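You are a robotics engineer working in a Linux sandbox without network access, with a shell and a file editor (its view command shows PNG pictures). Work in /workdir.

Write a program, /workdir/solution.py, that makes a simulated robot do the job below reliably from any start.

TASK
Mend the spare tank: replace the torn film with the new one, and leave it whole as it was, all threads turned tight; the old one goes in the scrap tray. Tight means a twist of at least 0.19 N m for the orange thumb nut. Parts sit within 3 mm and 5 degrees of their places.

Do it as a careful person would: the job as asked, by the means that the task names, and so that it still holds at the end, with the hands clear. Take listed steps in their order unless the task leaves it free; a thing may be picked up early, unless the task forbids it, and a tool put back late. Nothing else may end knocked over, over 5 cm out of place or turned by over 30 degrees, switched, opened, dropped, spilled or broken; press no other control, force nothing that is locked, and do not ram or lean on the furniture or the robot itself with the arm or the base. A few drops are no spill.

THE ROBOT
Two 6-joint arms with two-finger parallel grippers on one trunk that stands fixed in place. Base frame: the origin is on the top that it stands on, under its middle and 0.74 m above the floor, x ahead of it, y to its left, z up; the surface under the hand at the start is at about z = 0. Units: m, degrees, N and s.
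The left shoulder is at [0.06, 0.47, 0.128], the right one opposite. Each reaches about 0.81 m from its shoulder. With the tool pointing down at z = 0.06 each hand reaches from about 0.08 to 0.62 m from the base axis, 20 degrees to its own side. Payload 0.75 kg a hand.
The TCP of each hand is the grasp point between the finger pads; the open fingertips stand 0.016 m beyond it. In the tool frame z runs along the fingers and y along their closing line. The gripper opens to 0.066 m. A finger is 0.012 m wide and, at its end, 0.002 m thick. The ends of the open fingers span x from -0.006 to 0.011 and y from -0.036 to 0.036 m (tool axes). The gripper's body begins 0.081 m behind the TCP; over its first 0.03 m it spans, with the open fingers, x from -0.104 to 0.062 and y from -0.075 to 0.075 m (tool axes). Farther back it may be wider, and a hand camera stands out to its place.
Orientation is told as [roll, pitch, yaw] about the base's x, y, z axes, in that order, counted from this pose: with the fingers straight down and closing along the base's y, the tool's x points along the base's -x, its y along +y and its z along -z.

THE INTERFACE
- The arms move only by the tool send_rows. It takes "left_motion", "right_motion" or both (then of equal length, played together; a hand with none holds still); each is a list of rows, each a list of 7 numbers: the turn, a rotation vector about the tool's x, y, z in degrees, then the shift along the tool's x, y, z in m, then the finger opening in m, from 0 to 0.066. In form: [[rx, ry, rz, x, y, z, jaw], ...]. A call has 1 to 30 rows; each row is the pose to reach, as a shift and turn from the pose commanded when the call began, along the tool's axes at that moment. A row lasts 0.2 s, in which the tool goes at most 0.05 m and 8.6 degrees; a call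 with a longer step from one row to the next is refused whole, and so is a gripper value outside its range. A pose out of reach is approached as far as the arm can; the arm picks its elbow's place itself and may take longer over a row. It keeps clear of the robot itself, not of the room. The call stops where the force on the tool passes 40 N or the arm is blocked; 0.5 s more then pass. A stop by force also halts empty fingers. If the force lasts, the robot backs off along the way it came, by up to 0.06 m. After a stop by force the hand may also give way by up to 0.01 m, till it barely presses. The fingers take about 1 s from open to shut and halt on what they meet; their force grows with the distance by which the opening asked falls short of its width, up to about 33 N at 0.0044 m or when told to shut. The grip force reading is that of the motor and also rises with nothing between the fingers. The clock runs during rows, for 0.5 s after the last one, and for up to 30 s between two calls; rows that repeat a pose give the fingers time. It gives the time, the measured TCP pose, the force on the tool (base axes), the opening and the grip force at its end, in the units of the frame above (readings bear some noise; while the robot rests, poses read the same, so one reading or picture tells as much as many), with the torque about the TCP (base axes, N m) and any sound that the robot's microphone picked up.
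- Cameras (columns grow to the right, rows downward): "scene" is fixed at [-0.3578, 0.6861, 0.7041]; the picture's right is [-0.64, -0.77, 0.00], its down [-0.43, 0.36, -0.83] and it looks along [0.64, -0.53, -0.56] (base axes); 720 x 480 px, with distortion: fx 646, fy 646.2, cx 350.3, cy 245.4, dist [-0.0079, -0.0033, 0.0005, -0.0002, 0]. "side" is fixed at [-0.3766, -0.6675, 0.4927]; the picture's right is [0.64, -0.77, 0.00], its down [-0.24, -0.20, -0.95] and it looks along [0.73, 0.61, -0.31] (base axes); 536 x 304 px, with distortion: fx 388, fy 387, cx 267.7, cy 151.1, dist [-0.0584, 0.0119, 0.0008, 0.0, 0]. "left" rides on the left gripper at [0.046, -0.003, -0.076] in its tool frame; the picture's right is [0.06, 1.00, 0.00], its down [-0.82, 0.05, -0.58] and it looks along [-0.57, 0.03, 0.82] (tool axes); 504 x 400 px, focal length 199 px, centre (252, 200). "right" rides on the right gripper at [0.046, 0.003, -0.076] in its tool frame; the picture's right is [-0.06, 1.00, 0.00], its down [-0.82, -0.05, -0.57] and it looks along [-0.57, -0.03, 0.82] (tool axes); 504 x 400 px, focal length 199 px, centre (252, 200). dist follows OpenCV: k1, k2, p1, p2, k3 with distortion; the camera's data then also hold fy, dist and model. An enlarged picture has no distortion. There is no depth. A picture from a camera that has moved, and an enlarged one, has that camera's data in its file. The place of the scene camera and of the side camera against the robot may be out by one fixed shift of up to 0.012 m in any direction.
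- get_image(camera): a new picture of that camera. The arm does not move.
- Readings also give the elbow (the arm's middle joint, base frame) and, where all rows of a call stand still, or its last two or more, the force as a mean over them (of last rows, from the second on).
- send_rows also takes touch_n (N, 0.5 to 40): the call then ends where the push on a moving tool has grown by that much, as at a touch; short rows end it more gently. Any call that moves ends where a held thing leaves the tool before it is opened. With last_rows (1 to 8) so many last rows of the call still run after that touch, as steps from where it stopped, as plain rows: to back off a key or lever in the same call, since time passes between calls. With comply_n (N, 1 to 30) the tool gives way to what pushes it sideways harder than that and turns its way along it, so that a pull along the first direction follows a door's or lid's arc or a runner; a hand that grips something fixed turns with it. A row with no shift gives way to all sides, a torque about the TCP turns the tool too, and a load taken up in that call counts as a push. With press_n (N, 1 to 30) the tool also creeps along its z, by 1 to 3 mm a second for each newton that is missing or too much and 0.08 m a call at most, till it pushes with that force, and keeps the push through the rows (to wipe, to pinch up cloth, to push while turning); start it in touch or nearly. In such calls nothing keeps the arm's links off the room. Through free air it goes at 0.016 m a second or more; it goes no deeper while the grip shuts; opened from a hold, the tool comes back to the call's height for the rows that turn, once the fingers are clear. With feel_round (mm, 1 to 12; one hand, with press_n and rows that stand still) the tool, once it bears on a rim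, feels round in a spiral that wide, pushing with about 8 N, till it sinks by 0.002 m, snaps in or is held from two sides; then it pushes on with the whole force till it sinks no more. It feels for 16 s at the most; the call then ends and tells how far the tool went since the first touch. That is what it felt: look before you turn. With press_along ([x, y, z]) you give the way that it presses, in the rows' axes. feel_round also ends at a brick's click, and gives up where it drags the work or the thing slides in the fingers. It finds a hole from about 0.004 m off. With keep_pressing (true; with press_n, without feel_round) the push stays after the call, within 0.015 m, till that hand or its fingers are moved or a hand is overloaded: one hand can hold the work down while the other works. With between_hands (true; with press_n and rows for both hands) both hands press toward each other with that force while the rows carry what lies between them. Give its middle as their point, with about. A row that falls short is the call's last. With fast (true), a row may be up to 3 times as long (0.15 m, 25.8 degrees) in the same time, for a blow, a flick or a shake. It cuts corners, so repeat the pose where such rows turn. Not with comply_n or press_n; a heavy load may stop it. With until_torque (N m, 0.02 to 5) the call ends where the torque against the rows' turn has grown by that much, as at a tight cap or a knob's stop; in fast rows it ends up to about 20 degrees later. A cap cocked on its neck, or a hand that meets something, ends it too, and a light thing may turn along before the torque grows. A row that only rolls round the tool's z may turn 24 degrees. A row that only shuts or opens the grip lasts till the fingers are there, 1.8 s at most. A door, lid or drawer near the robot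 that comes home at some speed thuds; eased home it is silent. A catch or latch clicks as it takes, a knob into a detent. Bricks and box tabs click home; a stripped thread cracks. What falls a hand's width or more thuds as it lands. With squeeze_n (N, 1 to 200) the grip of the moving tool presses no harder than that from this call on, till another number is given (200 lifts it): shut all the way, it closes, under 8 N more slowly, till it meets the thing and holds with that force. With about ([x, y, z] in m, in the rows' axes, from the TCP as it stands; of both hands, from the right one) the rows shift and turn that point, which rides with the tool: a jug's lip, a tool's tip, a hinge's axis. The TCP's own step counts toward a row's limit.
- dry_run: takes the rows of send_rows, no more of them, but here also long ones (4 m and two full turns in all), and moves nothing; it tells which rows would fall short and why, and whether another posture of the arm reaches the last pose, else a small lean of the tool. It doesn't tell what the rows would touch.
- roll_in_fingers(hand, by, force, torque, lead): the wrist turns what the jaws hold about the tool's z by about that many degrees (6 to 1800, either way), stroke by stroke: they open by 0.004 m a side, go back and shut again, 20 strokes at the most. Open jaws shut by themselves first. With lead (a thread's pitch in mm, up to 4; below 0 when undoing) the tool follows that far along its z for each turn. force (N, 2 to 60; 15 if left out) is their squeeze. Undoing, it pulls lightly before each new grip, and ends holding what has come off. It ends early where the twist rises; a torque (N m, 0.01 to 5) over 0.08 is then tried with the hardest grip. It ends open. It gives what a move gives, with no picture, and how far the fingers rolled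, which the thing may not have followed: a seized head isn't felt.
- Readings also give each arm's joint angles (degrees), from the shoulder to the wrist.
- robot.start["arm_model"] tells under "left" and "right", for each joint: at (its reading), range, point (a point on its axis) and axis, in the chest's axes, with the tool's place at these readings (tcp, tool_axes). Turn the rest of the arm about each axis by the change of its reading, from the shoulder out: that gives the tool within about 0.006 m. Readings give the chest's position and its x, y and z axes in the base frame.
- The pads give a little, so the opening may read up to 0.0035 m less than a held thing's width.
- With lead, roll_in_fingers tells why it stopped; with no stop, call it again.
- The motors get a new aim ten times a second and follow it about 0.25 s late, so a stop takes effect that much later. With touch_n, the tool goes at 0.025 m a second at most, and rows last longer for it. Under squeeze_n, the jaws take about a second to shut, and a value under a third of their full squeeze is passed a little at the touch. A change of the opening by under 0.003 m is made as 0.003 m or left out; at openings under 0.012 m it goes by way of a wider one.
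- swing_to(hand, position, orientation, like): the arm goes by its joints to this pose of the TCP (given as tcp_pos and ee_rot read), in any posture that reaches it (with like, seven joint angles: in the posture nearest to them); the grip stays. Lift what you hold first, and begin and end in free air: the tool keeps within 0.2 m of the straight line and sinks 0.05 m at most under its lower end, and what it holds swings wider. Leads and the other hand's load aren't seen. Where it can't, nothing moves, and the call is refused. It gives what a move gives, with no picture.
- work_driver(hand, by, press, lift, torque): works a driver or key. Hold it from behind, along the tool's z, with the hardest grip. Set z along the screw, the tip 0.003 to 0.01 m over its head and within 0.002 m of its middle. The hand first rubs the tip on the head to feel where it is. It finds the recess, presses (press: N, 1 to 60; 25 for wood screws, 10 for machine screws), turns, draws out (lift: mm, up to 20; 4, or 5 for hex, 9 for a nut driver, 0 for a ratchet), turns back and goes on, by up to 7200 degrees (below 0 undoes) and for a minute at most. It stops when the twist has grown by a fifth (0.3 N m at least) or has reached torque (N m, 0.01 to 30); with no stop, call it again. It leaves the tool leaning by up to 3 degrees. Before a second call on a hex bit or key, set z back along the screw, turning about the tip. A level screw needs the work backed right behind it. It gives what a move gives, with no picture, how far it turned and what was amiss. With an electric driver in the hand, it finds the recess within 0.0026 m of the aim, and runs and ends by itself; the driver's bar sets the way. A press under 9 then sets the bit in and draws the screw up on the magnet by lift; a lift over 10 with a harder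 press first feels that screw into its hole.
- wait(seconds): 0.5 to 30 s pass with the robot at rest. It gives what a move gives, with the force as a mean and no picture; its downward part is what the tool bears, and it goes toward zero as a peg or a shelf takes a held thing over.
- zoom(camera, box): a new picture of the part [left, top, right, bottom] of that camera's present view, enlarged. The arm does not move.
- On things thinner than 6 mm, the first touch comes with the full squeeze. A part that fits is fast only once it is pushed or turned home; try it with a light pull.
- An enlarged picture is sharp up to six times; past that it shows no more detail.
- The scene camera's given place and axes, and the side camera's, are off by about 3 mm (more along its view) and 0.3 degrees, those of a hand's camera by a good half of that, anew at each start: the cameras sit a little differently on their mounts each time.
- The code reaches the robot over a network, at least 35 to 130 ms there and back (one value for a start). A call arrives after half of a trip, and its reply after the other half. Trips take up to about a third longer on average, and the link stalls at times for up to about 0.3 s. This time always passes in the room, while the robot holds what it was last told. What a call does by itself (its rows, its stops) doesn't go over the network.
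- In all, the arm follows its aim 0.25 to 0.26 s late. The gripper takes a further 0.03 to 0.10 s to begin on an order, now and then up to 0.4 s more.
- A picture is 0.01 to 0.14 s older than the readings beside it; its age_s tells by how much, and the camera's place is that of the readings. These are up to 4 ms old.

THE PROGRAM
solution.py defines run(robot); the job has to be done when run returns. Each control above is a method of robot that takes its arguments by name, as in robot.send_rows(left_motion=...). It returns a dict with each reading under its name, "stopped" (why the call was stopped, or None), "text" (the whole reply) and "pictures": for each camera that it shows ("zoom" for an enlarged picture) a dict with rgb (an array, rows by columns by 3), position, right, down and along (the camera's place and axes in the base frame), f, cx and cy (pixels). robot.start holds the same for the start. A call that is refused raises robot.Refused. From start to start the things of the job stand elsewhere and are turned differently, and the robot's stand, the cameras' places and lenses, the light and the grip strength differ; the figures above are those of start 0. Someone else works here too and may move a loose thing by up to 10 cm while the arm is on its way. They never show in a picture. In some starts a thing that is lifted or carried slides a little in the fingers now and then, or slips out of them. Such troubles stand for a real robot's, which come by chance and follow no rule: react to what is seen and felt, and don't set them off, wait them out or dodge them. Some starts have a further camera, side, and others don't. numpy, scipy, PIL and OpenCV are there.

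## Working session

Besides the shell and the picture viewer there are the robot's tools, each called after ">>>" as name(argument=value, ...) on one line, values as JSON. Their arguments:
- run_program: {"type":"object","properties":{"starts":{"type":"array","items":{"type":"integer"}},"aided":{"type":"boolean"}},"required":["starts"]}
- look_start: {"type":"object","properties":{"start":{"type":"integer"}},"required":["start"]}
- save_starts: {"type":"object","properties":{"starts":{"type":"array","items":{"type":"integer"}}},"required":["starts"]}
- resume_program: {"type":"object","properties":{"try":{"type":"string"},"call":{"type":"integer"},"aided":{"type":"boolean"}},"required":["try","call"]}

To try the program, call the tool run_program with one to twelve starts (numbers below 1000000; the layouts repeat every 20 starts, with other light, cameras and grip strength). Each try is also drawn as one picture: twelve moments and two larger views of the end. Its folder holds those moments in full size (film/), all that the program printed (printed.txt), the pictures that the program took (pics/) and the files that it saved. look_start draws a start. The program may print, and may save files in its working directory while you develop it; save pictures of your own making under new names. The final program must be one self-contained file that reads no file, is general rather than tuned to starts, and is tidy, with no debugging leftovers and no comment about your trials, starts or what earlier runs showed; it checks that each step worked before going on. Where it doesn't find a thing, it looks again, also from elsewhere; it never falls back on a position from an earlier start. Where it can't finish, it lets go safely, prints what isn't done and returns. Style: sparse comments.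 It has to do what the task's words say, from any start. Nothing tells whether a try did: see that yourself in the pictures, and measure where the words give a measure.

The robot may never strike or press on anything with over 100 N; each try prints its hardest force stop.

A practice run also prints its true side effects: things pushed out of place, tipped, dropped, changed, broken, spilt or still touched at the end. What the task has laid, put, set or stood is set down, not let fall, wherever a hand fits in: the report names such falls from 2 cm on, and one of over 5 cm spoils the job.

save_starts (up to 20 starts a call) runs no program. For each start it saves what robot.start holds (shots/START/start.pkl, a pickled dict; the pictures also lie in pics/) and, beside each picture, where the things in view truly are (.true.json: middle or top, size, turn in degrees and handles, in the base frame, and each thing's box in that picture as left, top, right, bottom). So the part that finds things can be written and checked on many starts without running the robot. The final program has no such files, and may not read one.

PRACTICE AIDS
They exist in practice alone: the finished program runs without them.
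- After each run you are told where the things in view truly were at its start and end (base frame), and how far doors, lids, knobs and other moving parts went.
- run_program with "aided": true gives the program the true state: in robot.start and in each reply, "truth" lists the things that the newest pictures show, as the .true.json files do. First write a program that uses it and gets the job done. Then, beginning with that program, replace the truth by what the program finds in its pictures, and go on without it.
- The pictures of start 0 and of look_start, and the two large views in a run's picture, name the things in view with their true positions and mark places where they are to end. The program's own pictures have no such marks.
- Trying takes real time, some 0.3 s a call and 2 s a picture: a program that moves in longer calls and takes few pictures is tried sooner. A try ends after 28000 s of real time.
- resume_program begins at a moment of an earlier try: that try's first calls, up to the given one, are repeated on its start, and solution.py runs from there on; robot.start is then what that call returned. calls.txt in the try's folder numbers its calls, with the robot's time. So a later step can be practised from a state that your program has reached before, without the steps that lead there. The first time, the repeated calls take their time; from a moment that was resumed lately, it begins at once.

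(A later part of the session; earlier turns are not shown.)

```bash
cd /workdir; cat dev/vision.py
```

```text
"""Mend the spare tank: nuts off, rim and gasket aside, torn film to scrap, then rebuild with the new film."""
from collections import namedtuple
from contextlib import suppress
from itertools import chain, islice, product
from operator import itemgetter

import cv2
import numpy as np
from scipy.linalg import block_diag
from scipy.spatial.transform import Rotation

# ---------------------------------------------------------------- poses

DOWN = np.diag([-1.0, 1.0, -1.0])
SCORE = itemgetter(0)


def pose(position=(0, 0, 0), rotation=np.eye(3)):
    T = np.eye(4)
    T[:3, :3] = rotation
    T[:3, 3] = position
    return T


def turn(x=0.0, y=0.0, z=0.0):
    return Rotation.from_euler('xyz', [x, y, z], degrees=True).as_matrix()


def flat(x, y, z=0.0, yaw=0.0):
    return pose((x, y, z), turn(z=yaw))


def inv(T):
    return pose(-T[:3, :3].T @ T[:3, 3], T[:3, :3].T)


def about(point, rotation):
    return pose(point) @ pose(rotation=rotation) @ pose(np.negative(point))


def apply(T, points):
    return np.asarray(points, float) @ T[:3, :3].T + T[:3, 3]


def rotvec(R):
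    return Rotation.from_matrix(R).as_rotvec(degrees=True)


def rotmat(v):
    return Rotation.from_rotvec(v, degrees=True).as_matrix()


def yaw_of(T):
    return float(np.degrees(np.arctan2(T[1, 0] - T[0, 1], T[0, 0] + T[1, 1])))


def tilt_of(T):
    return float(np.degrees(np.arccos(np.clip(T[2, 2], -1, 1))))


def tool_yaw(T):
    return yaw_of(T[:3, :3] @ DOWN)


def down(x, y, z, yaw=0.0):
    return pose((x, y, z), turn(z=yaw) @ DOWN)


def raised(T, by):
    return pose((0, 0, by)) @ T


def wrap(angle, period=360.0):
    return (angle + period / 2) % period - period / 2


def norm(v):
    return float(np.linalg.norm(v))


def unit(v):
    return v / (np.linalg.norm(v, axis=-1, keepdims=True) + 1e-12)


# ---------------------------------------------------------------- pictures

OTHER, ORANGE, RED, YELLOW, GREEN, WHITE, BLACK, GLOSSY, GREY, TABLE, SHEET, STEEL = range(12)


def ramp(x, lo, hi):
    return np.clip((x - lo) / (hi - lo), 0, 1)


def colour_scores(rgb):
    """Membership (0 to 1) of RGB values in each colour class, along a new last axis."""
    shape = rgb.shape[:-1]
    hsv = cv2.cvtColor(rgb.reshape(-1, 1, 3).astype(np.float32), cv2.COLOR_RGB2HSV).reshape(*shape, 3)
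    h, s, v = hsv[..., 0], hsv[..., 1], hsv[..., 2]

    def hue(centre, full, none):
        return ramp(np.abs(wrap(h - centre)), none, full)

    out = np.zeros(shape + (STEEL + 1,), np.float32)
    out[..., ORANGE] = hue(22, 9, 15) * ramp(s + 0.1 * ramp(v, 170, 230), 0.3, 0.5) * ramp(v, 45, 70)
    out[..., RED] = hue(-3, 10, 17) * ramp(s, 0.25, 0.45) * ramp(v, 35, 55)
    out[..., YELLOW] = hue(51, 11, 19) * ramp(s, 0.3, 0.5) * ramp(v, 35, 55)
    out[..., GREEN] = hue(132, 28, 42) * ramp(s, 0.18, 0.35) * ramp(v, 25, 45)
    out[..., WHITE] = ramp(s, 0.3, 0.2) * ramp(v, 70, 105)
    out[..., BLACK] = ramp(np.log(v + 1), 5.2, 4.0) * ramp(s * v, 40, 22)
    out[..., GLOSSY] = 0.3 * out[..., BLACK] + 0.7 * ramp(s, 0.3, 0.15)
    out[..., GREY] = ramp(s, 0.32, 0.22) * ramp(v, 45, 65)
    out[..., TABLE] = hue(210, 16, 28) * ramp(s, 0.15, 0.27) * ramp(v, 40, 60)
    out[..., SHEET] = ramp(s, 0.4, 0.28) * ramp(v, 60, 90)
    return out


class View:
    """One picture with its camera; `hidden` marks the pixels that the robot's own fingers cover."""

    def __init__(self, picture):
        self.rgb = np.asarray(picture['rgb'])[..., :3].astype(np.float32)
        self.f, self.centre = picture['f'], np.array([picture['cx'], picture['cy']]) - 0.5
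        if picture.get('dist') is not None:
            K = np.array([[self.f, 0, self.centre[0]], [0, picture.get('fy', self.f), self.centre[1]], [0, 0, 1]])
            square = K.copy()
            square[1, 1] = self.f
            self.rgb = cv2.undistort(self.rgb, K, np.array(picture['dist'], float), None, square)
        self.eye = np.array(picture['position'], float)
        self.axes = Rotation.from_matrix([picture['right'], picture['down'], picture['along']]).as_matrix()
        self.size = np.array(self.rgb.shape[1::-1])
        self.hidden = np.zeros(self.rgb.shape[:2], np.uint8)
        self.smooth = cv2.GaussianBlur(self.rgb, (0, 0), 0.6)

    def move(self, motion):
        self.eye, self.axes = apply(motion, self.eye), self.axes @ motion[:3, :3].T

    def project(self, points):
        q = (np.asarray(points, float) - self.eye) @ self.axes.T
        return q[..., :2] / np.maximum(q[..., 2:], 1e-4) * self.f + self.centre

    def depth(self, points):
        return (np.asarray(points, float) - self.eye) @ self.axes[2]

    def rays(self, pixels):
        q = (np.asarray(pixels, float) - self.centre) / self.f
        return q @ self.axes[:2] + self.axes[2]

    def shows(self, pixels, margin=0.0):
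        ok = np.all((pixels >= margin) & (pixels <= self.size - 1 - margin), axis=-1)
        ij = np.clip(np.round(pixels), 0, self.size - 1).astype(int)
        return ok & (self.hidden[ij[..., 1], ij[..., 0]] == 0)

    def sample(self, pixels):
        grid = pixels.reshape(len(pixels), -1, 2).astype(np.float32)
        out = cv2.remap(self.smooth, grid, None, cv2.INTER_LINEAR, borderMode=cv2.BORDER_REPLICATE)
        return out.reshape(pixels.shape[:-1] + (3,))

    def hide(self, shape, T):
        pixels = np.indices(self.hidden.shape).reshape(2, -1)[::-1].T
        hit = np.isfinite(cast(self.eye, self.rays(pixels), [(shape, T)])[0]).reshape(self.hidden.shape)
        self.hidden |= cv2.dilate(np.uint8(hit), np.ones((7, 7), np.uint8))

    def colour_at(self, points, colour):
        """How far each point of a grid shows in that colour; 0 where the point is out of sight."""
        pixels = self.project(points)
        return colour_scores(self.sample(pixels))[..., colour] * (self.shows(pixels) & (self.depth(points) > 0.02))


# ---------------------------------------------------------------- shapes


class Shape:
    """A rigid part made of coloured boxes and upright cylinders (sizes in mm), with points along its edges.

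    An edge point holds its place, its direction, the way to the axis of its rounding, a radius and a colour.
    """

    def __init__(self):
        self.boxes, self.cylinders, self.edges = [], [], np.zeros((0, 11))

    def line(self, a, b, colour, inset=(0, 0, 0), radius=0.0, spacing=0.002):
        n = max(2, int(norm(b - a) / spacing))
        points = a + (b - a) * ((np.arange(n) + 0.5) / n)[:, None]
        self.edges = np.vstack([self.edges, np.c_[points, np.tile([*unit(b - a), *inset, radius, colour], (n, 1))]])

    def box(self, xs, ys, zs, colour, rounding=0.0, spacing=0.002):
        ends = np.sort([xs, ys, zs], axis=1).T / 1000.0
        self.boxes.append([*ends.ravel(), colour])
        for axis, i, j in np.ndindex(3, 2, 2):
            (a, b), inset = ends.copy(), np.zeros(3)
            for other, k in (((axis + 1) % 3, i), ((axis + 2) % 3, j)):
                a[other] = b[other] = ends[k, other]
                inset[other] = (1 - 2 * k) * rounding / 1000
            self.line(a, b, colour, inset, spacing=spacing)
        return self

    def frame(self, outer, inner, zs, colour, spacing=0.002):
        for s in (-1, 1):
            self.box((s * inner[0], s * outer[0]), (-outer[1], outer[1]), zs, colour, spacing=spacing)
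            self.box((-inner[0], inner[0]), (s * inner[1], s * outer[1]), zs, colour, spacing=spacing)
        return self

    def cylinder(self, x, y, r, zs, colour):
        x, y, r, z0, z1 = np.array([x, y, r, *zs]) / 1000.0
        self.cylinders.append([x, y, r, z0, z1, colour])
        a = np.linspace(0, 2 * np.pi, max(24, int(4000 * r)), endpoint=False)
        for z, side in ((z0, -1), (z1, 1)):
            rows = np.broadcast_arrays(x + r * np.cos(a), y + r * np.sin(a), z, -np.sin(a), np.cos(a), *[0] * 5, colour)
            self.edges = np.vstack([self.edges, np.transpose(rows)])
            self.line(np.array([x, y, z0]), np.array([x, y, z1]), colour, radius=side * r, spacing=0.0015)
        return self

    def bounds(self):
        points, radius = self.edges[:, :3], np.abs(self.edges[:, 9:10]) * (1, 1, 0)
        return (points - radius).min(0), (points + radius).max(0)

    def gap(self, points):
        """How near the points come to the shape, in its own axes."""
        outside = [np.maximum(box[:3] - points, points - box[3:6]) for box in self.boxes]
        for x, y, r, z0, z1, _ in self.cylinders:
            outside.append(np.c_[np.linalg.norm(points[:, :2] - (x, y), axis=1) - r, z0 - points[:, 2], points[:, 2] - z1])
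        return np.linalg.norm(np.maximum(outside, 0), axis=-1).min()

    def cast(self, eye, rays):
        """Depth and colour at which each ray first meets the shape, in the shape's own axes."""
        rays = np.where(np.abs(rays) < 1e-9, 1e-9, rays)
        depths, colours = [], []
        for box in self.boxes:
            a, b = (box[:3] - eye) / rays, (box[3:6] - eye) / rays
            near, far = np.minimum(a, b).max(1), np.maximum(a, b).min(1)
            depths.append(np.where((near < far) & (near > 0), near, np.inf))
            colours.append(box[6])
        for x, y, r, z0, z1, colour in self.cylinders:
            o = eye[:2] - (x, y)
            qa, qb = (rays[:, :2] ** 2).sum(1), rays[:, :2] @ o
            root = np.sqrt(np.maximum(qb ** 2 - qa * (o @ o - r * r), 0))
            a, b = (z0 - eye[2]) / rays[:, 2], (z1 - eye[2]) / rays[:, 2]
            near = np.maximum((-qb - root) / qa, np.minimum(a, b))
            far = np.minimum((-qb + root) / qa, np.maximum(a, b))
            depths.append(np.where((near < far) & (near > 0), near, np.inf))
            colours.append(colour)
        depths = np.array(depths)
        return depths.min(0), np.array(colours, int)[depths.argmin(0)]


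class Part:
    """A shape with its pose, and the doubt in that pose (mm and degrees) as a covariance."""

    def __init__(self, name, shape, T, doubt=(0.01,) * 6):
        self.name, self.shape = name, shape
        self.set(T, doubt)

    def set(self, T, doubt):
        self.T, self.cov = T, np.diag(np.square(doubt, dtype=float))

    def loosen(self, doubt):
        self.cov = self.cov + np.diag(np.square(doubt))

    def lowest(self):
        return apply(self.T, self.shape.edges[:, :3])[:, 2].min()


def cast(eye, rays, bodies):
    """Depth and colour of the first of the (shape, pose) bodies along each ray."""
    depth, colour = np.full(len(rays), np.inf), np.full(len(rays), OTHER)
    for shape, T in bodies:
        d, c = shape.cast(apply(inv(T), eye), rays @ T[:3, :3])
        first = d < depth
        depth[first], colour[first] = d[first], c[first]
    return depth, colour


def outline(view, bodies):
    """Edge points that should show as a change of colour: place, normal, colour inside and outside, and body."""
    rows = np.vstack([np.c_[apply(T, s.edges[:, :3]), s.edges[:, 3:6] @ T[:3, :3].T, s.edges[:, 6:9] @ T[:3, :3].T,
                            s.edges[:, 9:], [i] * len(s.edges)] for i, (s, T) in enumerate(bodies)])
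    rows = rows[(view.depth(rows[:, :3]) > 0.02) & view.shows(view.project(rows[:, :3]), 3)]
    inset, own, owner = rows[:, 6:9], rows[:, 10].astype(int), rows[:, 11].astype(int)
    across, radius = np.cross(rows[:, 3:6], rows[:, :3] - view.eye), rows[:, 9:10]
    sine = np.clip(radius / (np.linalg.norm(across, axis=1, keepdims=True) + 1e-9), -1, 1)
    across = unit(across)
    points = rows[:, :3] + radius * (np.sqrt(1 - sine ** 2) * across + sine * np.cross(rows[:, 3:6], across))
    pixels, depth = view.project(points), view.depth(points)
    along = view.project(points + 1e-4 * rows[:, 3:6]) - pixels
    normals = unit(along[:, ::-1] * (1, -1))
    (da, ca), (db, cb) = (cast(view.eye, view.rays(pixels + s * 0.1 * normals), bodies) for s in (-1, 1))
    slack = 0.001 + depth / view.f
    a_is_own = (ca == own) & (np.abs(da - depth) < slack) & (db > depth - slack)
    b_is_own = (cb == own) & (np.abs(db - depth) < slack) & (da > depth - slack)
    keep = (ca != cb) & (a_is_own | b_is_own) & (np.linalg.norm(along, axis=1) > 0.3e-4 * view.f / depth)
    for s, colour in ((-1, ca), (1, cb)):
        keep[keep] = cast(view.eye, view.rays((pixels + s * 1.5 * normals)[keep]), bodies)[1] == colour[keep]
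    points += inset - across * (np.sign((across * inset).sum(1)) * np.linalg.norm(inset, axis=1) / 2 ** 0.5)[:, None]
    beyond = np.where(b_is_own, ca, cb)
    # Steel mirrors its surroundings, so its edge is where the colour behind it ends.
    steel = own == STEEL
    normals[b_is_own != steel] *= -1
    inside = np.where(steel, np.where(beyond == OTHER, TABLE, beyond), own)
    outside = np.where(steel | (beyond == STEEL), OTHER, beyond)
    return points[keep], normals[keep], inside[keep], outside[keep], owner[keep]


def find_edges(view, points, normals, inside, outside, reach):
    """Search along each normal for the expected change of colour; gives the pixels found and their quality."""
    pixels = view.project(points)
    steps = np.arange(-reach - 3, reach + 3.01, 0.5)
    line = pixels[:, None] + steps[None, :, None] * normals[:, None]
    side = normals[:, None, ::-1] * (1, -1)
    profile = (view.sample(line) + view.sample(line + side) + view.sample(line - side)) / 3
    scores = colour_scores(profile)
    n = np.arange(len(points))
    own, beyond = scores[n, :, inside], scores[n, :, outside]
    beyond[outside == OTHER] = 1.0
    fall = profile[:, 3:-7] - profile[:, 7:-3]
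    strength = np.linalg.norm(fall, axis=2)
    colours = ramp(np.maximum(own[:, :-10], own[:, 2:-8]) - np.minimum(own[:, 10:], own[:, 8:-2]), 0.05, 0.6)
    colours *= 0.4 + 0.6 * beyond[:, 10:]
    # A glossy black face may show in any shade, a grey lip may border on shadow, and orange pales at a grazing angle.
    glossy = ((inside == GLOSSY) | (outside == GLOSSY))[:, None]
    shadow = (inside == GREY)[:, None] & (fall.sum(2) > 0)
    paled = (inside == ORANGE)[:, None] & (fall[..., 0] - fall[..., 2] > 8) & (profile[:, 2:-8, 0] > profile[:, 2:-8, 2])
    colours = np.maximum(colours, 0.5 * (glossy | shadow | paled)) * view.shows(line[:, 5:-5])
    peak = np.zeros(strength.shape, bool)
    peak[:, 1:-1] = (strength[:, 1:-1] >= strength[:, :-2]) & (strength[:, 1:-1] > strength[:, 2:])
    quality = colours * ramp(strength, 5, 30) * peak
    offsets = steps[5:-5]
    best = np.clip((quality * np.exp(-0.5 * (offsets / reach) ** 2)).argmax(1), 1, len(offsets) - 2)
    a, b, c = strength[n, best - 1], strength[n, best], strength[n, best + 1]
    shift = offsets[best] + 0.5 * np.clip(0.5 * (a - c) / np.minimum(a - 2 * b + c, -1e-6), -0.5, 0.5)
    return pixels + shift[:, None] * normals, quality[n, best]


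def search(view, parts, sought, span, step, yaws=(0.0,)):
    """The level motion, from a grid, that best lays the outline of the sought parts on the picture."""
    points, normals, inside, _, owner = outline(view, [(p.shape, p.T) for p in parts])
    pick = np.flatnonzero(np.array([p in sought for p in parts])[owner] & (inside != TABLE))
    if len(pick) < 6:
        return np.eye(4)
    pick = pick[::1 + len(pick) // 400]
    points, normals, inside = points[pick], normals[pick], inside[pick]
    grid = np.arange(-round(span / step), round(span / step) + 1) * step
    middle = points.mean(0)
    turns = [about(middle, turn(z=yaw)) for yaw in yaws]
    motions = np.array([pose((x, y, 0)) @ T for T in turns for x in grid for y in grid])
    gap = max(1.0, step * view.f / np.median(view.depth(points)))
    maps = cv2.GaussianBlur(colour_scores(view.smooth), (0, 0), gap)
    pixels = view.project(np.einsum('mij,nj->mni', motions[:, :3, :3], points) + motions[:, None, :3, 3])
    a, b = (np.clip(np.round(pixels + s * gap * normals), 0, view.size - 1).astype(int) for s in (-1, 1))
    change = maps[a[..., 1], a[..., 0], inside] - maps[b[..., 1], b[..., 0], inside]
    total = (change * view.shows(pixels) * np.where(inside >= BLACK, 0.3, 1.0)).sum(1)
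    total *= 1 - 0.05 * np.linalg.norm(motions[:, :3, :3] @ middle + motions[:, :3, 3] - middle, axis=1) / span
    return motions[total.argmax()] if total.max() > 0 else np.eye(4)


class Fit:
    """Lays the edges of the parts on pictures from one place, moving each part as far as its doubt allows.

    With an arm, its camera may be off as well. `reaches` are the search distances in mm, round by round;
    `first` gives some parts, or under the arm all that it does not hold, a motion to begin with.
    """

    def __init__(self, views, parts, reaches=(4, 2, 1, 1), arm=None, first=None, edges=outline):
        self.views, self.parts, self.arm = views, list(parts), arm
        self.movers = self.parts + [arm] * bool(arm)
        self.held = [bool(arm) and p is arm.held for p in self.movers]
        self.pivots = np.array([(arm if held else p).T[:3, 3] for p, held in zip(self.movers, self.held)])
        self.x = np.zeros((len(self.movers), 6))
        for i, mover in enumerate(self.movers):
            M = (first or {}).get(mover, np.eye(4))
            self.x[i] = *(apply(M, self.pivots[i]) - self.pivots[i]) * 1000, *rotvec(M[:3, :3])
        self.prior = block_diag(*[np.linalg.inv(p.cov) for p in self.movers])
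        for reach in reaches:
            found = [self.match(view, reach, edges) for view in views]
            for step in range(5):
                self.improve(found, 0.6 ** (step + 1))

    def motion(self, i):
        return pose(self.x[i, :3] / 1000) @ about(self.pivots[i], rotmat(self.x[i, 3:]))

    def apparent(self, i):
        return self.motion(-1) @ self.motion(i) if self.arm and not self.held[i] else self.motion(i)

    def match(self, view, reach, edges):
        motions = [self.apparent(i) for i in range(len(self.parts))]
        points, normals, inside, outside, owner = edges(view, [(p.shape, M @ p.T) for p, M in zip(self.parts, motions)])
        # Edges between two black faces often do not show; a miss there counts half.
        due = 1 - 0.5 * (np.isin(inside, (BLACK, GLOSSY)) & np.isin(outside, (BLACK, GLOSSY)))
        found = []
        for i in np.unique(owner):
            own = owner == i
            scale = view.f / 1000 / np.median(view.depth(points[own]))
            pixels = round(float(np.clip(reach * scale, 2, 60)))
            seen, quality = find_edges(view, points[own], normals[own], inside[own], outside[own], pixels)
            found.append((i, apply(inv(motions[i]), points[own]), normals[own], seen, quality, due[own], pixels, scale))
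        return found

    def improve(self, found, tightness):
        self.H, g = self.prior.copy(), -self.prior @ self.x.ravel()
        self.matched, self.expected = np.zeros((2, len(self.parts)))
        for view, matches in zip(self.views, found):
            for i, points, normals, seen, quality, due, pixels, scale in matches:
                P = apply(self.apparent(i), points)
                now = view.project(P)
                error = ((seen - now) * normals).sum(1)
                lean = (normals * (now - view.centre)).sum(1, keepdims=True) / view.f
                slope = (normals @ view.axes[:2] - lean * view.axes[2]) * (view.f / view.depth(P))[:, None]
                movers = [i] + [len(self.parts)] * (bool(self.arm) and not self.held[i])
                levers = [P - self.pivots[k] - self.x[k, :3] / 1000 for k in movers]
                J = np.hstack([np.c_[slope / 1000, np.radians(np.cross(lever, slope))] for lever in levers])
                noise = max(0.6, 0.12 * scale, pixels * tightness)
                weight = quality * (quality > 0.25) / (1 + (error / noise) ** 2) ** 2 / (2.5 * noise) ** 2
                columns = (6 * np.array(movers)[:, None] + np.arange(6)).ravel()
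                self.H[np.ix_(columns, columns)] += J.T @ (J * weight[:, None])
                g[columns] += J.T @ (weight * error)
                hit = (quality > 0.25) & (np.abs(error) < max(1.0, 0.4 * scale))
                self.matched[i] += hit.sum()
                self.expected[i] += np.maximum(hit, due).sum()
        self.x += np.linalg.solve(self.H, g).reshape(-1, 6)

    def count(self, *parts):
        return sum(self.matched[self.parts.index(p)] for p in parts or self.parts)

    def share(self, *parts):
        """The share of these parts' edges that lie where the pictures show them."""
        return self.count(*parts) / max(1, sum(self.expected[self.parts.index(p)] for p in parts))

    def accept(self):
        back = inv(self.motion(-1)) if self.arm else np.eye(4)
        cov = np.linalg.inv(self.H)
        for i, mover in enumerate(self.movers):
            mover.cov = cov[6 * i:6 * i + 6, 6 * i:6 * i + 6]
            if mover is self.arm:
                mover.correct(back)
            elif self.held[i]:
                self.arm.hold = inv(self.arm.T) @ self.motion(i) @ mover.T
            else:
                mover.T = self.motion(i) @ mover.T
        for view in self.views:
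            view.move(back)


CELL = 0.004


def level_grid(centre, half, z=0.0):
    xs, ys = (c + CELL * np.arange(-round(h / CELL), round(h / CELL) + 1) for c, h in zip(centre, half))
    return np.stack(np.broadcast_arrays(xs[None, :], ys[:, None], z), axis=-1)


def spot(views, bodies, colours, near, within, yaws, keep=3, on_table=False, floor=0.0):
    """The likeliest places of a level group of bodies, by their coloured faces: [(score, pose), ...]."""
    half = 0.025 + max(np.linalg.norm(apply(T, shape.edges[:, :3])[:, :2], axis=1).max() for shape, T in bodies)
    plan, eye = level_grid((0, 0), (half, half)), np.array([0, 0, 10.0])
    depth, colour = (a.reshape(plan.shape[:2]) for a in cast(eye, plan.reshape(-1, 3) - eye, bodies))
    middle, total = (len(plan) - 1) / 2, 0.0
    for c in colours:
        mask = np.float32(colour == c)
        ring = cv2.dilate(mask, np.ones((9, 9))) - cv2.dilate(mask, np.ones((3, 3)))
        kernel = mask / mask.sum() - ring / ring.sum()
        heights = floor + eye[2] * (1 - np.array([1, depth.min()] if on_table else [np.median(depth[colour == c])]))
        image = np.inf
        for grid in (level_grid(near, np.add(within, half), z) for z in heights):
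            image = np.minimum(image, np.mean([v.colour_at(grid, c) - on_table * v.colour_at(grid, TABLE) for v in views], axis=0))
        turned = (cv2.warpAffine(kernel, cv2.getRotationMatrix2D((middle, middle), -yaw, 1), mask.shape) for yaw in yaws)
        total = total + np.array([cv2.filter2D(np.float32(image), -1, k, borderType=cv2.BORDER_CONSTANT) for k in turned])
    best = total.max(0) / (len(colours) + on_table) * np.all(np.abs(grid[..., :2] - near) <= within, axis=-1)
    found = []
    for _ in range(keep):
        at = np.unravel_index(best.argmax(), best.shape)
        found.append((float(best[at]), flat(*grid[at][:2], floor, yaws[total[:, at[0], at[1]].argmax()])))
        best[np.linalg.norm(grid - grid[at], axis=-1) < 0.6 * half] = 0
    return found
```

```bash
cd /workdir; cat dev/parts.py dev/hand.py dev/arm.py dev/room.py
```

```text
# ---------------------------------------------------------------- the things (mm; x across the tank, y along it)

OUTER, INNER = (56, 83), (41, 68)
CORNERS = [(-1, -1), (1, -1), (1, 1), (-1, 1)]


def film_shape(colour):
    shape = Shape().frame(OUTER, INNER, (0, 4), colour).box((-41, 41), (-68, 68), (1.5, 2), SHEET)
    for s in (-1, 1):
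        shape.box((-15, 15), (s * 87, s * 99), (0, 20), colour, 1.5).box((-15, 15), (s * 83, s * 88), (0, 4), colour)
    return shape


OLD_FILM, NEW_FILM = film_shape(YELLOW), film_shape(GREEN)
GASKET = Shape().frame(OUTER, INNER, (0, 3), RED)
RIM = Shape().frame(OUTER, INNER, (0, 19.99), BLACK).frame(OUTER, INNER, (19.99, 20), GLOSSY, 0.004)
NUT = Shape().cylinder(0, 0, 13.3, (5, 15), ORANGE).cylinder(0, 0, 6, (0, 5), ORANGE).cylinder(0, 0, 3.2, (-0.01, 15.01), STEEL)
PLATE = Shape().frame(OUTER, INNER, (7.99, 8), STEEL)
STOPS = Shape()
for sx, sy in CORNERS:
    PLATE.cylinder(sx * 48.5, sy * 75.5, 3, (8, 47.3), STEEL).cylinder(sx * 48.5, sy * 75.5, 2.2, (47.3, 48), STEEL)
    RIM.cylinder(sx * 48.5, sy * 75.5, 4, (20, 20.01), BLACK)
    STOPS.box((sx * 28, sx * 72.5), (sy * 83.7, sy * 99.4), (0, 7), WHITE, 1.0)
    STOPS.box((sx * 56.7, sx * 72.5), (sy * 50, sy * 84.7), (0, 7), WHITE, 1.0)
for sx in (-1, 1):
    GASKET.box((sx * 60, sx * 72), (-15, 15), (0, 18), RED, 1.5).box((sx * 56, sx * 61), (-15, 15), (0, 3), RED)
TRAY = Shape().frame((90, 130), (86, 126), (0, 30), GREY).box((-88, 88), (-128, 128), (0, 4), GREY)
TRAY.edges = Shape().box((-90, 90), (-130, 130), (0, 30), GREY, spacing=0.004).edges
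LEAFLET = Shape().box((0, 305), (-210, 210), (-2, 0), WHITE, spacing=0.005)
LEAFLET_FOOT = Shape().box((0, 30), (-210, 210), (0, 2), WHITE, spacing=0.02)
LEAFLET_SLOPE = pose(rotation=turn(y=-60.2))
KEEP_CLEAR = Shape().box((-90, 90), (-120, 120), (0, 50), OTHER, spacing=0.05)
GROUND = Shape().box((-2000, 2000), (-2000, 2000), (-10, 0), TABLE, spacing=9)
COLOURS = {OLD_FILM: YELLOW, NEW_FILM: GREEN, GASKET: RED, RIM: GLOSSY, NUT: ORANGE, TRAY: GREY}
SYMMETRY = {OLD_FILM: (0, 180), NEW_FILM: (0, 180), NUT: range(0, 360, 45)}

# How each thing is taken: the tool's poses on it, the opening before and in the grip, and its play there (tool axes).
Grip = namedtuple('Grip', 'holds jaw width play')
FILM_GRIP = Grip([down(0, s * 0.093, 0.022, yaw) for s in (-1, 1) for yaw in (0, 180)], 0.028, 0.012, (2, 0.3, 2, 2, 3, 0.7))
GRIPS = {
    OLD_FILM: FILM_GRIP,
    NEW_FILM: FILM_GRIP,
    GASKET: FILM_GRIP._replace(holds=[down(s * 0.066, 0, 0.021, yaw) for s in (-1, 1) for yaw in (-90, 90)]),
    RIM: Grip([down(sx * 0.0485, sy * 0.026, 0.021, -90 * sy) for sx, sy in CORNERS], 0.03, 0.015, (2, 0.4, 2, 3, 3, 0.7)),
    NUT: Grip([down(0, 0, 0.019, yaw) for yaw in range(0, 360, 30)], 0.04, 0.026, (2, 0.3, 1.5, 0.7, 3, 0.1)),
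}
KNOB = np.array([0, 0, 0.01])


def nut_resting(tilt):
    """A nut on the table with its top leaning toward x and its knob's middle over the origin."""
    s, c = np.sin(np.radians(tilt)), np.cos(np.radians(tilt))
    return pose((0, 0, max(0.0133 * s + 0.005 * abs(c), 0.006 * s + 0.01 * c)), turn(y=tilt)) @ pose(-KNOB)


# ---------------------------------------------------------------- the fingers as their camera sees them

# Outline of one shut finger in the tool frame: the tip's two corners, then round the blade and its knuckle.
FINGER = np.array([[8.4, -0.1, 15.5], [-1.9, -0.2, 15.5], [-26.6, 6.8, -51.7], [-38, 12, -63], [-12, 2, -75],
                   [11, 39, -69], [29, 22, -54], [31, 18, -52], [19.2, 22.2, -35.5]]) / 1000


def finger(T, opening, side):
    return apply(T, (FINGER + (0, opening / 2, 0)) * (1, side, 1))


def hide_fingers(view, T, opening):
    for side in (-1, 1):
        polygon = np.clip(view.project(finger(T, opening, side)), -2e4, 2e4)
        cv2.fillPoly(view.hidden, [np.round(polygon).astype(np.int32)], 1)
    grow = 2 * round(view.f / 90) + 1
    view.hidden = cv2.dilate(view.hidden, np.ones((grow, grow), np.uint8))


def finger_edges(view, bodies):
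    opening, T = bodies[0]
    points, normals = [], []
    for side in (-1, 1):
        corners = finger(T, opening, side)
        middle = view.project(0.35 * (corners[0] + corners[1]) + 0.15 * (corners[2] + corners[-1]))
        for a, b, start, end in ((0, 1, 0.15, 0.85), (1, 2, 0.03, 0.45), (0, -1, 0.03, 0.4)):
            line = corners[a] + (corners[b] - corners[a]) * np.linspace(start, end, 30)[:, None]
            first, last = view.project(line[[0, -1]])
            normal = unit(last - first)[::-1] * (1, -1)
            points += list(line)
            normals += [normal * np.sign(normal @ (first - middle))] * len(line)
    seen = view.shows(view.project(points), 4)
    return np.array(points)[seen], np.array(normals)[seen], *(np.full(seen.sum(), v) for v in (BLACK, OTHER, 0))


# ---------------------------------------------------------------- the arms

JOINTS = [0, 1, 3, 4, 5, 6]
WIDE = 0.066
DEAD_BAND = np.array([0.3, 0.66, 0.36, 0.1, 0.03, 0.24])
SCATTER = np.array([0.08, 0.09, 0.12, 0.11, 0.16, 0.11])
DROOP = np.array([0, 150, 150, 0, 0, 0])


class Chain:
    """An arm's kinematics in the base frame; joint angles in degrees."""

    def __init__(self, model, chest):
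        self.at = np.array(model['at'])[JOINTS]
        self.range = np.array(model['range'])[JOINTS]
        self.points = apply(chest, np.array(model['point'])[JOINTS])
        self.axes = unit(np.array(model['axis'])[JOINTS]) @ chest[:3, :3].T
        self.tool = chest @ pose(model['tcp'], Rotation.from_matrix(np.array(model['tool_axes']).T).as_matrix())

    def forward(self, q):
        T, axes, points = np.eye(4), [], []
        for R, axis, point in zip(rotmat(self.axes * (q - self.at)[:, None]), self.axes, self.points):
            axes.append(T[:3, :3] @ axis)
            points.append(apply(T, point))
            T = T @ pose(point - R @ point, R)
        T = T @ self.tool
        return T, np.c_[np.cross(axes, T[:3, 3] - np.array(points)) * np.pi / 180, axes].T

    def inverse(self, goal, q):
        q = np.array(q, float)
        for _ in range(40):
            T, J = self.forward(q)
            error = np.r_[goal[:3, 3] - T[:3, 3], rotvec(goal[:3, :3] @ T[:3, :3].T)]
            step = np.linalg.lstsq(J, error, rcond=None)[0]
            q += step / max(1.0, np.abs(step).max() / 15)
            if np.abs(step).max() < 1e-3:
                break
        return q


class Arm:
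    """One arm. Each joint droops, and trails its command by a dead band, which every motion here takes up first.

    A Kalman filter follows what is left of the joints' sag and the commanded pose, which cannot be read.
    """

    def __init__(self, robot, side):
        self.robot, self.side = robot, side
        start = robot.start
        chest = pose(start['chest position'], Rotation.from_matrix(np.array(start['chest axes']).T).as_matrix())
        self.chain = Chain(start['arm_model'][side], chest)
        self.bias, self.cov = np.eye(4), np.diag([25.0] * 3 + [9.0] * 3)
        self.held, self.hold, self.calibrated = None, np.eye(4), False
        self.sag, self.way, self.filter = np.zeros(6), np.zeros(6), np.eye(12) * 0.05
        self.read(start)
        self.anchor(self.aim(self.q), 0.004, 0.7)
        self.jaw = min(self.opening, WIDE)
        self.sign = 1 if side == 'left' else -1
        axes = [[0.0595 * self.sign, 0.9982, 0], [-0.8165, 0.0487 * self.sign, -0.575], [-0.574, 0.034 * self.sign, 0.818]]
        self.mount = pose((0.046, -0.003 * self.sign, -0.076), Rotation.from_matrix(np.transpose(axes)).as_matrix())

    @property
    def T(self):
        """Where the tool is: its readings, with the offset that its camera last found."""
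        return self.offset(self.raw, self.bias)

    def offset(self, T, bias):
        """The pose shifted and turned on the spot by a bias, which swings round with the shoulder."""
        H = flat(0, 0, 0, self.heading(T))
        bias = H @ bias @ inv(H)
        return pose(T[:3, 3] + bias[:3, 3], bias[:3, :3] @ T[:3, :3])

    def read(self, reply):
        self.raw = pose(reply[self.side + '_tcp_pos'], turn(*reply[self.side + '_ee_rot']) @ DOWN)
        self.q = self.chain.inverse(self.raw, np.array(reply[self.side + '_joint angles'])[JOINTS])
        self.opening = reply[self.side + '_opening']
        self.torque = reply[self.side + '_wrist_torque'][2]
        if self.held:
            self.held.T = self.T @ self.hold

    def correct(self, motion):
        T, H = motion @ self.T, flat(0, 0, 0, self.heading(self.raw))
        self.bias = inv(H) @ pose(T[:3, 3] - self.raw[:3, 3], T[:3, :3] @ self.raw[:3, :3].T) @ H
        if self.held:
            self.held.T = T @ self.hold

    def heading(self, T):
        x, y = T[:2, 3] - self.chain.points[0, :2]
        return np.degrees(np.arctan2(y, x))

    def twist(self, T):
        """The wrist's turn from the middle of its range."""
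        return wrap(tool_yaw(T) - self.heading(T))

    def spare(self, T):
        """How far the pose is from the ends of the arm's reach (m) and of the wrist's bend and turn."""
        shoulder, elbow, wrist = self.chain.points[[1, 2, 4]]
        out = apply(T @ inv(self.chain.tool), wrist) - shoulder
        upper, fore, span, level = norm(elbow - shoulder), norm(wrist - elbow), norm(out), norm(out[:2])
        slope = np.arctan2(out[2], level) - np.arccos(np.clip((fore ** 2 + span ** 2 - upper ** 2) / (2 * fore * span), -1, 1))
        bend = np.degrees(np.arccos(np.clip(np.r_[unit(out[:2]) * np.cos(slope), np.sin(slope)] @ T[:3, 2], -1, 1)))
        near = min(level, norm(T[:2, 3] - shoulder[:2]))
        return min(upper + fore - span, near - 0.16, (bend - 25) / 300, (122 - bend) / 300, (172 - abs(self.twist(T))) / 1000)

    def swing(self, A, B):
        """The change of yaw from A to B, the way that the wrist can go."""
        return self.heading(B) + self.twist(B) - self.heading(A) - self.twist(A)

    def blend(self, A, B, share):
        spin = self.swing(A, B)
        lean = rotvec(A[:3, :3].T @ turn(z=-spin) @ B[:3, :3])
        return pose(A[:3, 3] + (B - A)[:3, 3] * share, turn(z=spin * share) @ A[:3, :3] @ rotmat(lean * share))

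    def between(self, A, B, step, angle=5.5):
        """Poses from A (left out) to B that slow down at the end."""
        turning = abs(self.swing(A, B)) + np.degrees(norm((B - A)[:3, 2]))
        steps = np.r_[np.ones(int(max(norm((B - A)[:3, 3]) / step, turning / angle) + 0.1)), 0.55, 0.25, 0.1]
        return [self.blend(A, B, share) for share in np.cumsum(steps) / steps.sum()]

    def joints(self, T, near):
        return self.chain.inverse(self.offset(T, pose(-self.bias[:3, 3], self.bias[:3, :3].T)), near)

    def aim(self, q):
        return self.chain.forward(q + self.way * DEAD_BAND + DROOP * self.chain.forward(q)[1][2] + self.sag)[0]

    def anchor(self, command, metres, degrees):
        self.command = command
        self.filter = block_diag(self.filter[:6, :6], np.eye(3) * metres ** 2, np.eye(3) * degrees ** 2)

    def learn(self, wanted, travel):
        change = np.eye(12)
        change[6:9, 9:] = np.radians(np.cross(travel, np.eye(3)))
        P = change @ self.filter @ change.T + np.diag([0.002 + 0.05 * norm(travel)] * 6 + [0] * 6)
        H = np.c_[-np.eye(6), np.linalg.inv(self.chain.forward(self.q)[1])]
        gain = P @ H.T @ np.linalg.inv(H @ P @ H.T + np.diag(SCATTER ** 2 + (self.way == 0)))
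        x = gain @ np.clip(self.q - wanted, -2, 2)
        self.sag, self.filter = self.sag + x[:6], P - gain @ H @ P
        self.command = pose(self.command[:3, 3] + x[6:9], rotmat(x[9:]) @ self.command[:3, :3])

    def send(self, rows, **options):
        """Play rows, each a pose relative to the commanded one and an opening; gives why they were stopped."""
        before, self.jaw = self.raw, rows[-1][1]
        numbers = [[float(v) for v in (*rotvec(T[:3, :3]), *T[:3, 3], jaw)] for T, jaw in rows]
        reply = self.robot.send_rows(**{self.side + '_motion': numbers}, **options)
        self.read(reply)
        travel, turned = norm(self.raw[:3, 3] - before[:3, 3]), abs(wrap(tool_yaw(self.raw) - tool_yaw(before)))
        leaned = norm(self.raw[:3, 2] - before[:3, 2]) ** 2
        self.cov = self.cov + np.diag([0.02 + 40 * travel + 0.01 * turned + 40 * leaned] * 3
                                      + [2 * travel + 0.002 * turned + 4 * leaned] * 3)
        stopped = reply['stopped'] or ('out of reach' if 'out of reach' in reply['text'] else None)
        if stopped:
            self.anchor(self.aim(self.q), 0.004, 0.7)
        else:
            self.command = self.command @ pose(numbers[-1][3:6], rotmat(numbers[-1][:3]))
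        return stopped

    def follow(self, path, jaw=None, free=True, **options):
        """Go through the poses, one a row; gives why the motion was stopped, or None."""
        jaw = self.jaw if jaw is None else jaw
        for first in range(0, len(path), 30):
            origin, q, last, rows = self.command, self.q, self.q.copy(), []
            for T in path[first:first + 30]:
                q = self.joints(T, q)
                moves = np.abs(q - last) > 0.03
                self.way[moves], last[moves] = np.sign(q - last)[moves], q[moves]
                rows.append((inv(origin) @ self.aim(q), jaw))
            stopped = self.send(rows, **options)
            if stopped:
                return stopped
            if free and first + 30 >= len(path):
                self.learn(q, self.command[:3, 3] - origin[:3, 3])
        return None

    def move(self, goal, jaw=None, step=0.03, **options):
        return self.follow(self.between(self.T, goal, step), jaw, **options)

    def miss(self, goal):
        """How far the tool is from the goal; a degree counts as 0.002 m."""
        return max(norm(goal[:3, 3] - self.T[:3, 3]), 0.002 * norm(rotvec(goal[:3, :3].T @ self.T[:3, :3])))

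    def settle(self, goal, within, jaw=None, step=0.03):
        """Move through free air until the readings agree with the goal."""
        for _ in range(4):
            stopped = self.move(goal, jaw, step)
            if stopped or self.miss(goal) < within:
                return stopped
        return None

    def grip(self, jaw):
        return self.send([(np.eye(4), jaw)] * 2)

    def spin(self, start, steps, pace=23.5, **options):
        """Wrist turns from a pose, anticlockwise as seen from above, each with its opening: [(degrees, opening), ...]."""
        self.way[:] = 0
        origin = inv(self.command) @ self.aim(self.joints(start, self.q))
        rows, at, jaw = [], 0.0, None
        for by, opening in steps:
            n = int(np.ceil(abs(by) / pace))
            rows += [(origin @ flat(0, 0, 0, -at - by * k / n), opening) for k in range(opening == jaw, n + 1)]
            at, jaw = at + by, opening
        return self.send(rows, **options)

    def picture(self, box=None):
        if box is None:
            view = View(self.robot.get_image(camera=self.side)['pictures'][self.side])
        else:
            view = View(self.robot.zoom(camera=self.side, box=[int(v) for v in box])['pictures']['zoom'])
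        camera = self.T @ self.mount
        view.eye, view.axes = camera[:3, 3], camera[:3, :3].T
        return view

    def look(self, box=None):
        view = self.picture(box)
        hide_fingers(view, self.T, self.opening)
        return view

    def calibrate(self):
        """Find how the camera sits on its mount, from the open fingertips in its picture."""
        fingers = Part('fingers', self.opening, self.T, (3, 3, 3, 0.2, 0.2, 0.2))
        fit = Fit([self.picture((140, 110, 364, 288))], [fingers], (5, 3, 1, 1), edges=finger_edges)
        self.calibrated = fit.share(fingers) > 0.7
        if self.calibrated:
            self.mount = inv(self.T) @ inv(fit.motion(0)) @ self.T @ self.mount


class Camera:
    """A fixed camera, whose given place is corrected against the tank."""
    held = None

    def __init__(self, robot, name):
        self.robot, self.name, self.motion = robot, name, np.eye(4)
        self.first = View(robot.start['pictures'][name])
        self.T, self.cov = pose(self.first.eye), np.diag([100.0] * 3 + [0.16] * 3)

    def correct(self, motion):
        self.motion = motion @ self.motion

    def look(self):
        view = View(self.robot.get_image(camera=self.name)['pictures'][self.name])
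        view.move(self.motion)
        return view


# ---------------------------------------------------------------- room to move


def ring(low, high, z):
    """Points round a level rectangle."""
    xs, ys = (np.linspace(a, b, 2 + int((b - a) / 0.025)) for a, b in zip(low[:2], high[:2]))
    return np.array([(x, y, z) for x in xs for y in ys if x in xs[[0, -1]] or y in ys[[0, -1]]])


BODY = np.vstack([ring((-x0, -y), (x1, y), z) for x0, x1, y, z in (
    (0.03, 0.03, 0.056, -0.05), (0.025, 0.025, 0.075, -0.07), (0, 0.062, 0.013, -0.065), (0, 0.062, 0.013, -0.1),
    (0.104, 0, 0.032, -0.09), (0.104, 0, 0.032, -0.13), (0.035, 0.035, 0.035, -0.2))])
GRIPPER = np.vstack([BODY, ring((-0.007, -0.022), (0.011, 0.022), 0.016)])


def blades(opening):
    """Points on the ends of both fingers."""
    return np.array([(x, side * (opening / 2 + y), 0.016 - h) for h in (0, 0.008, 0.016, 0.028) for side in (-1, 1)
                     for x in np.linspace(-0.003 - 0.37 * h, 0.009 + 0.21 * h, 4) for y in (0, 0.002 + 0.42 * h)])


# The robot's own camera pole and arm bases, as capsules: two ends and a radius.
CAPSULES = [((0.004, 0, 0.09), (-0.18, 0, 0.6), 0.019), ((0, 0, 0), (0, 0, 0.075), 0.036), ((0, 0, 0), (0, 0, 0.025), 0.055),
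            ((0.06, 0.47, 0), (0.06, 0.47, 0.15), 0.07), ((0.06, -0.47, 0), (0.06, -0.47, 0.15), 0.07)]
PLAN = level_grid((0.3, 0.0), (0.55, 0.75))


class Room:
    """What stands higher than the hands travel, and where the table is bare."""

    def __init__(self):
        self.leaflet, self.wall = None, np.inf
        self.bare = np.zeros(PLAN.shape[:2], np.uint8)

    def add_table(self, view):
        bare = np.uint8(cv2.blur(view.colour_at(PLAN, TABLE), (3, 3)) > 0.5)
        self.bare |= cv2.erode(bare, np.ones((3, 3), np.uint8))

    def on_table(self, T):
        return self.bare[np.linalg.norm(PLAN[..., :2] - T[:2, 3], axis=2) < 0.12].sum() > 100

    def clearance(self, poses, load=None):
        """For each pose, how near (m) the gripper and its load (a shape and its pose in the tool) come to anything."""
        points = GRIPPER
        if load:
            low, high = load[0].bounds()
            points = np.vstack([points, apply(load[1], ring(low, high, 0)), apply(load[1], ring(low, high, high[2]))])
        poses = np.asarray(poses)
        P = np.einsum('mij,nj->mni', poses[:, :3, :3], points) + poses[:, None, :3, 3]
        gaps = [self.wall - P[..., 0]]
        for a, b, radius in CAPSULES:
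            along, Q = np.subtract(b, a), P - a
            gaps.append(np.linalg.norm(Q - np.clip(Q @ along / (along @ along), 0, 1)[..., None] * along, axis=-1) - radius)
        if self.leaflet:
            Q, (low, high) = apply(inv(self.leaflet.T), P), LEAFLET.bounds()
            top = apply(self.leaflet.T, high)[2]
            gaps.append(np.max([Q[..., 2], np.abs(Q[..., 1]) - high[1], P[..., 2] - top], axis=0))
        return np.min(gaps, axis=(0, 2))

    def ease(self, arm, poses, load=None):
        """The least margin (m) that these poses leave, in room and in reach."""
        return min(self.clearance(poses, load).min(), *(arm.spare(T) for T in poses))

    def route(self, arm, goal):
        """The poses to pass on a short, clear way to the goal; None if there is none."""
        load, start = arm.held and (arm.held.shape, arm.hold), arm.T
        wanted = min(0.03, self.clearance([start, goal], load).min() - 0.002)
        reach = min(0.01, arm.spare(start), arm.spare(goal)) - 0.005
        ways = [[goal]]
        for share in (0.5, 0.0, 1.0):
            half = arm.blend(start, goal, share)
            for dx, dy in np.mgrid[-0.24:0.25:0.04, -0.24:0.25:0.04].reshape(2, -1).T:
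                via = pose((start[:3, 3] + goal[:3, 3]) / 2 + (dx, dy, 0), half[:3, :3])
                ways.append([via, goal])
        ways += [[raised(start, h - start[2, 3]), raised(goal, h - goal[2, 3]), goal] for h in (0.2, 0.3)]
        ways.sort(key=lambda way: np.linalg.norm(np.diff([T[:3, 3] for T in [start] + way], axis=0), axis=1).sum()
                  + 0.01 * len(way))
        best, margin = None, min(0.005, wanted)
        for way in ways:
            poses = [T for A, B in zip([start] + way, way) for T in arm.between(A, B, 0.02, 10)]
            if all(arm.spare(T) > reach for T in poses):
                gap = self.clearance(poses, load).min()
                if gap >= wanted:
                    return way
                if gap > margin:
                    best, margin = way, gap
        return best

    def places(self, shape, taken, margin):
        """Points on the bare table with room for the shape, beside the (shape, pose) bodies that have theirs."""
        bare = self.bare.copy()
        for other, T in taken:
            corners = (apply(T, ring(*other.bounds(), 0))[:, :2] - PLAN[0, 0, :2]) / CELL
            cv2.fillConvexPoly(bare, cv2.convexHull(np.int32(np.round(corners))), 0)
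        size = 2 * np.int32((shape.bounds()[1][1::-1] + margin) / CELL) + 1
        return PLAN[::2, ::2][cv2.erode(bare, np.ones(size, np.uint8), borderValue=0)[::2, ::2] > 0]
```

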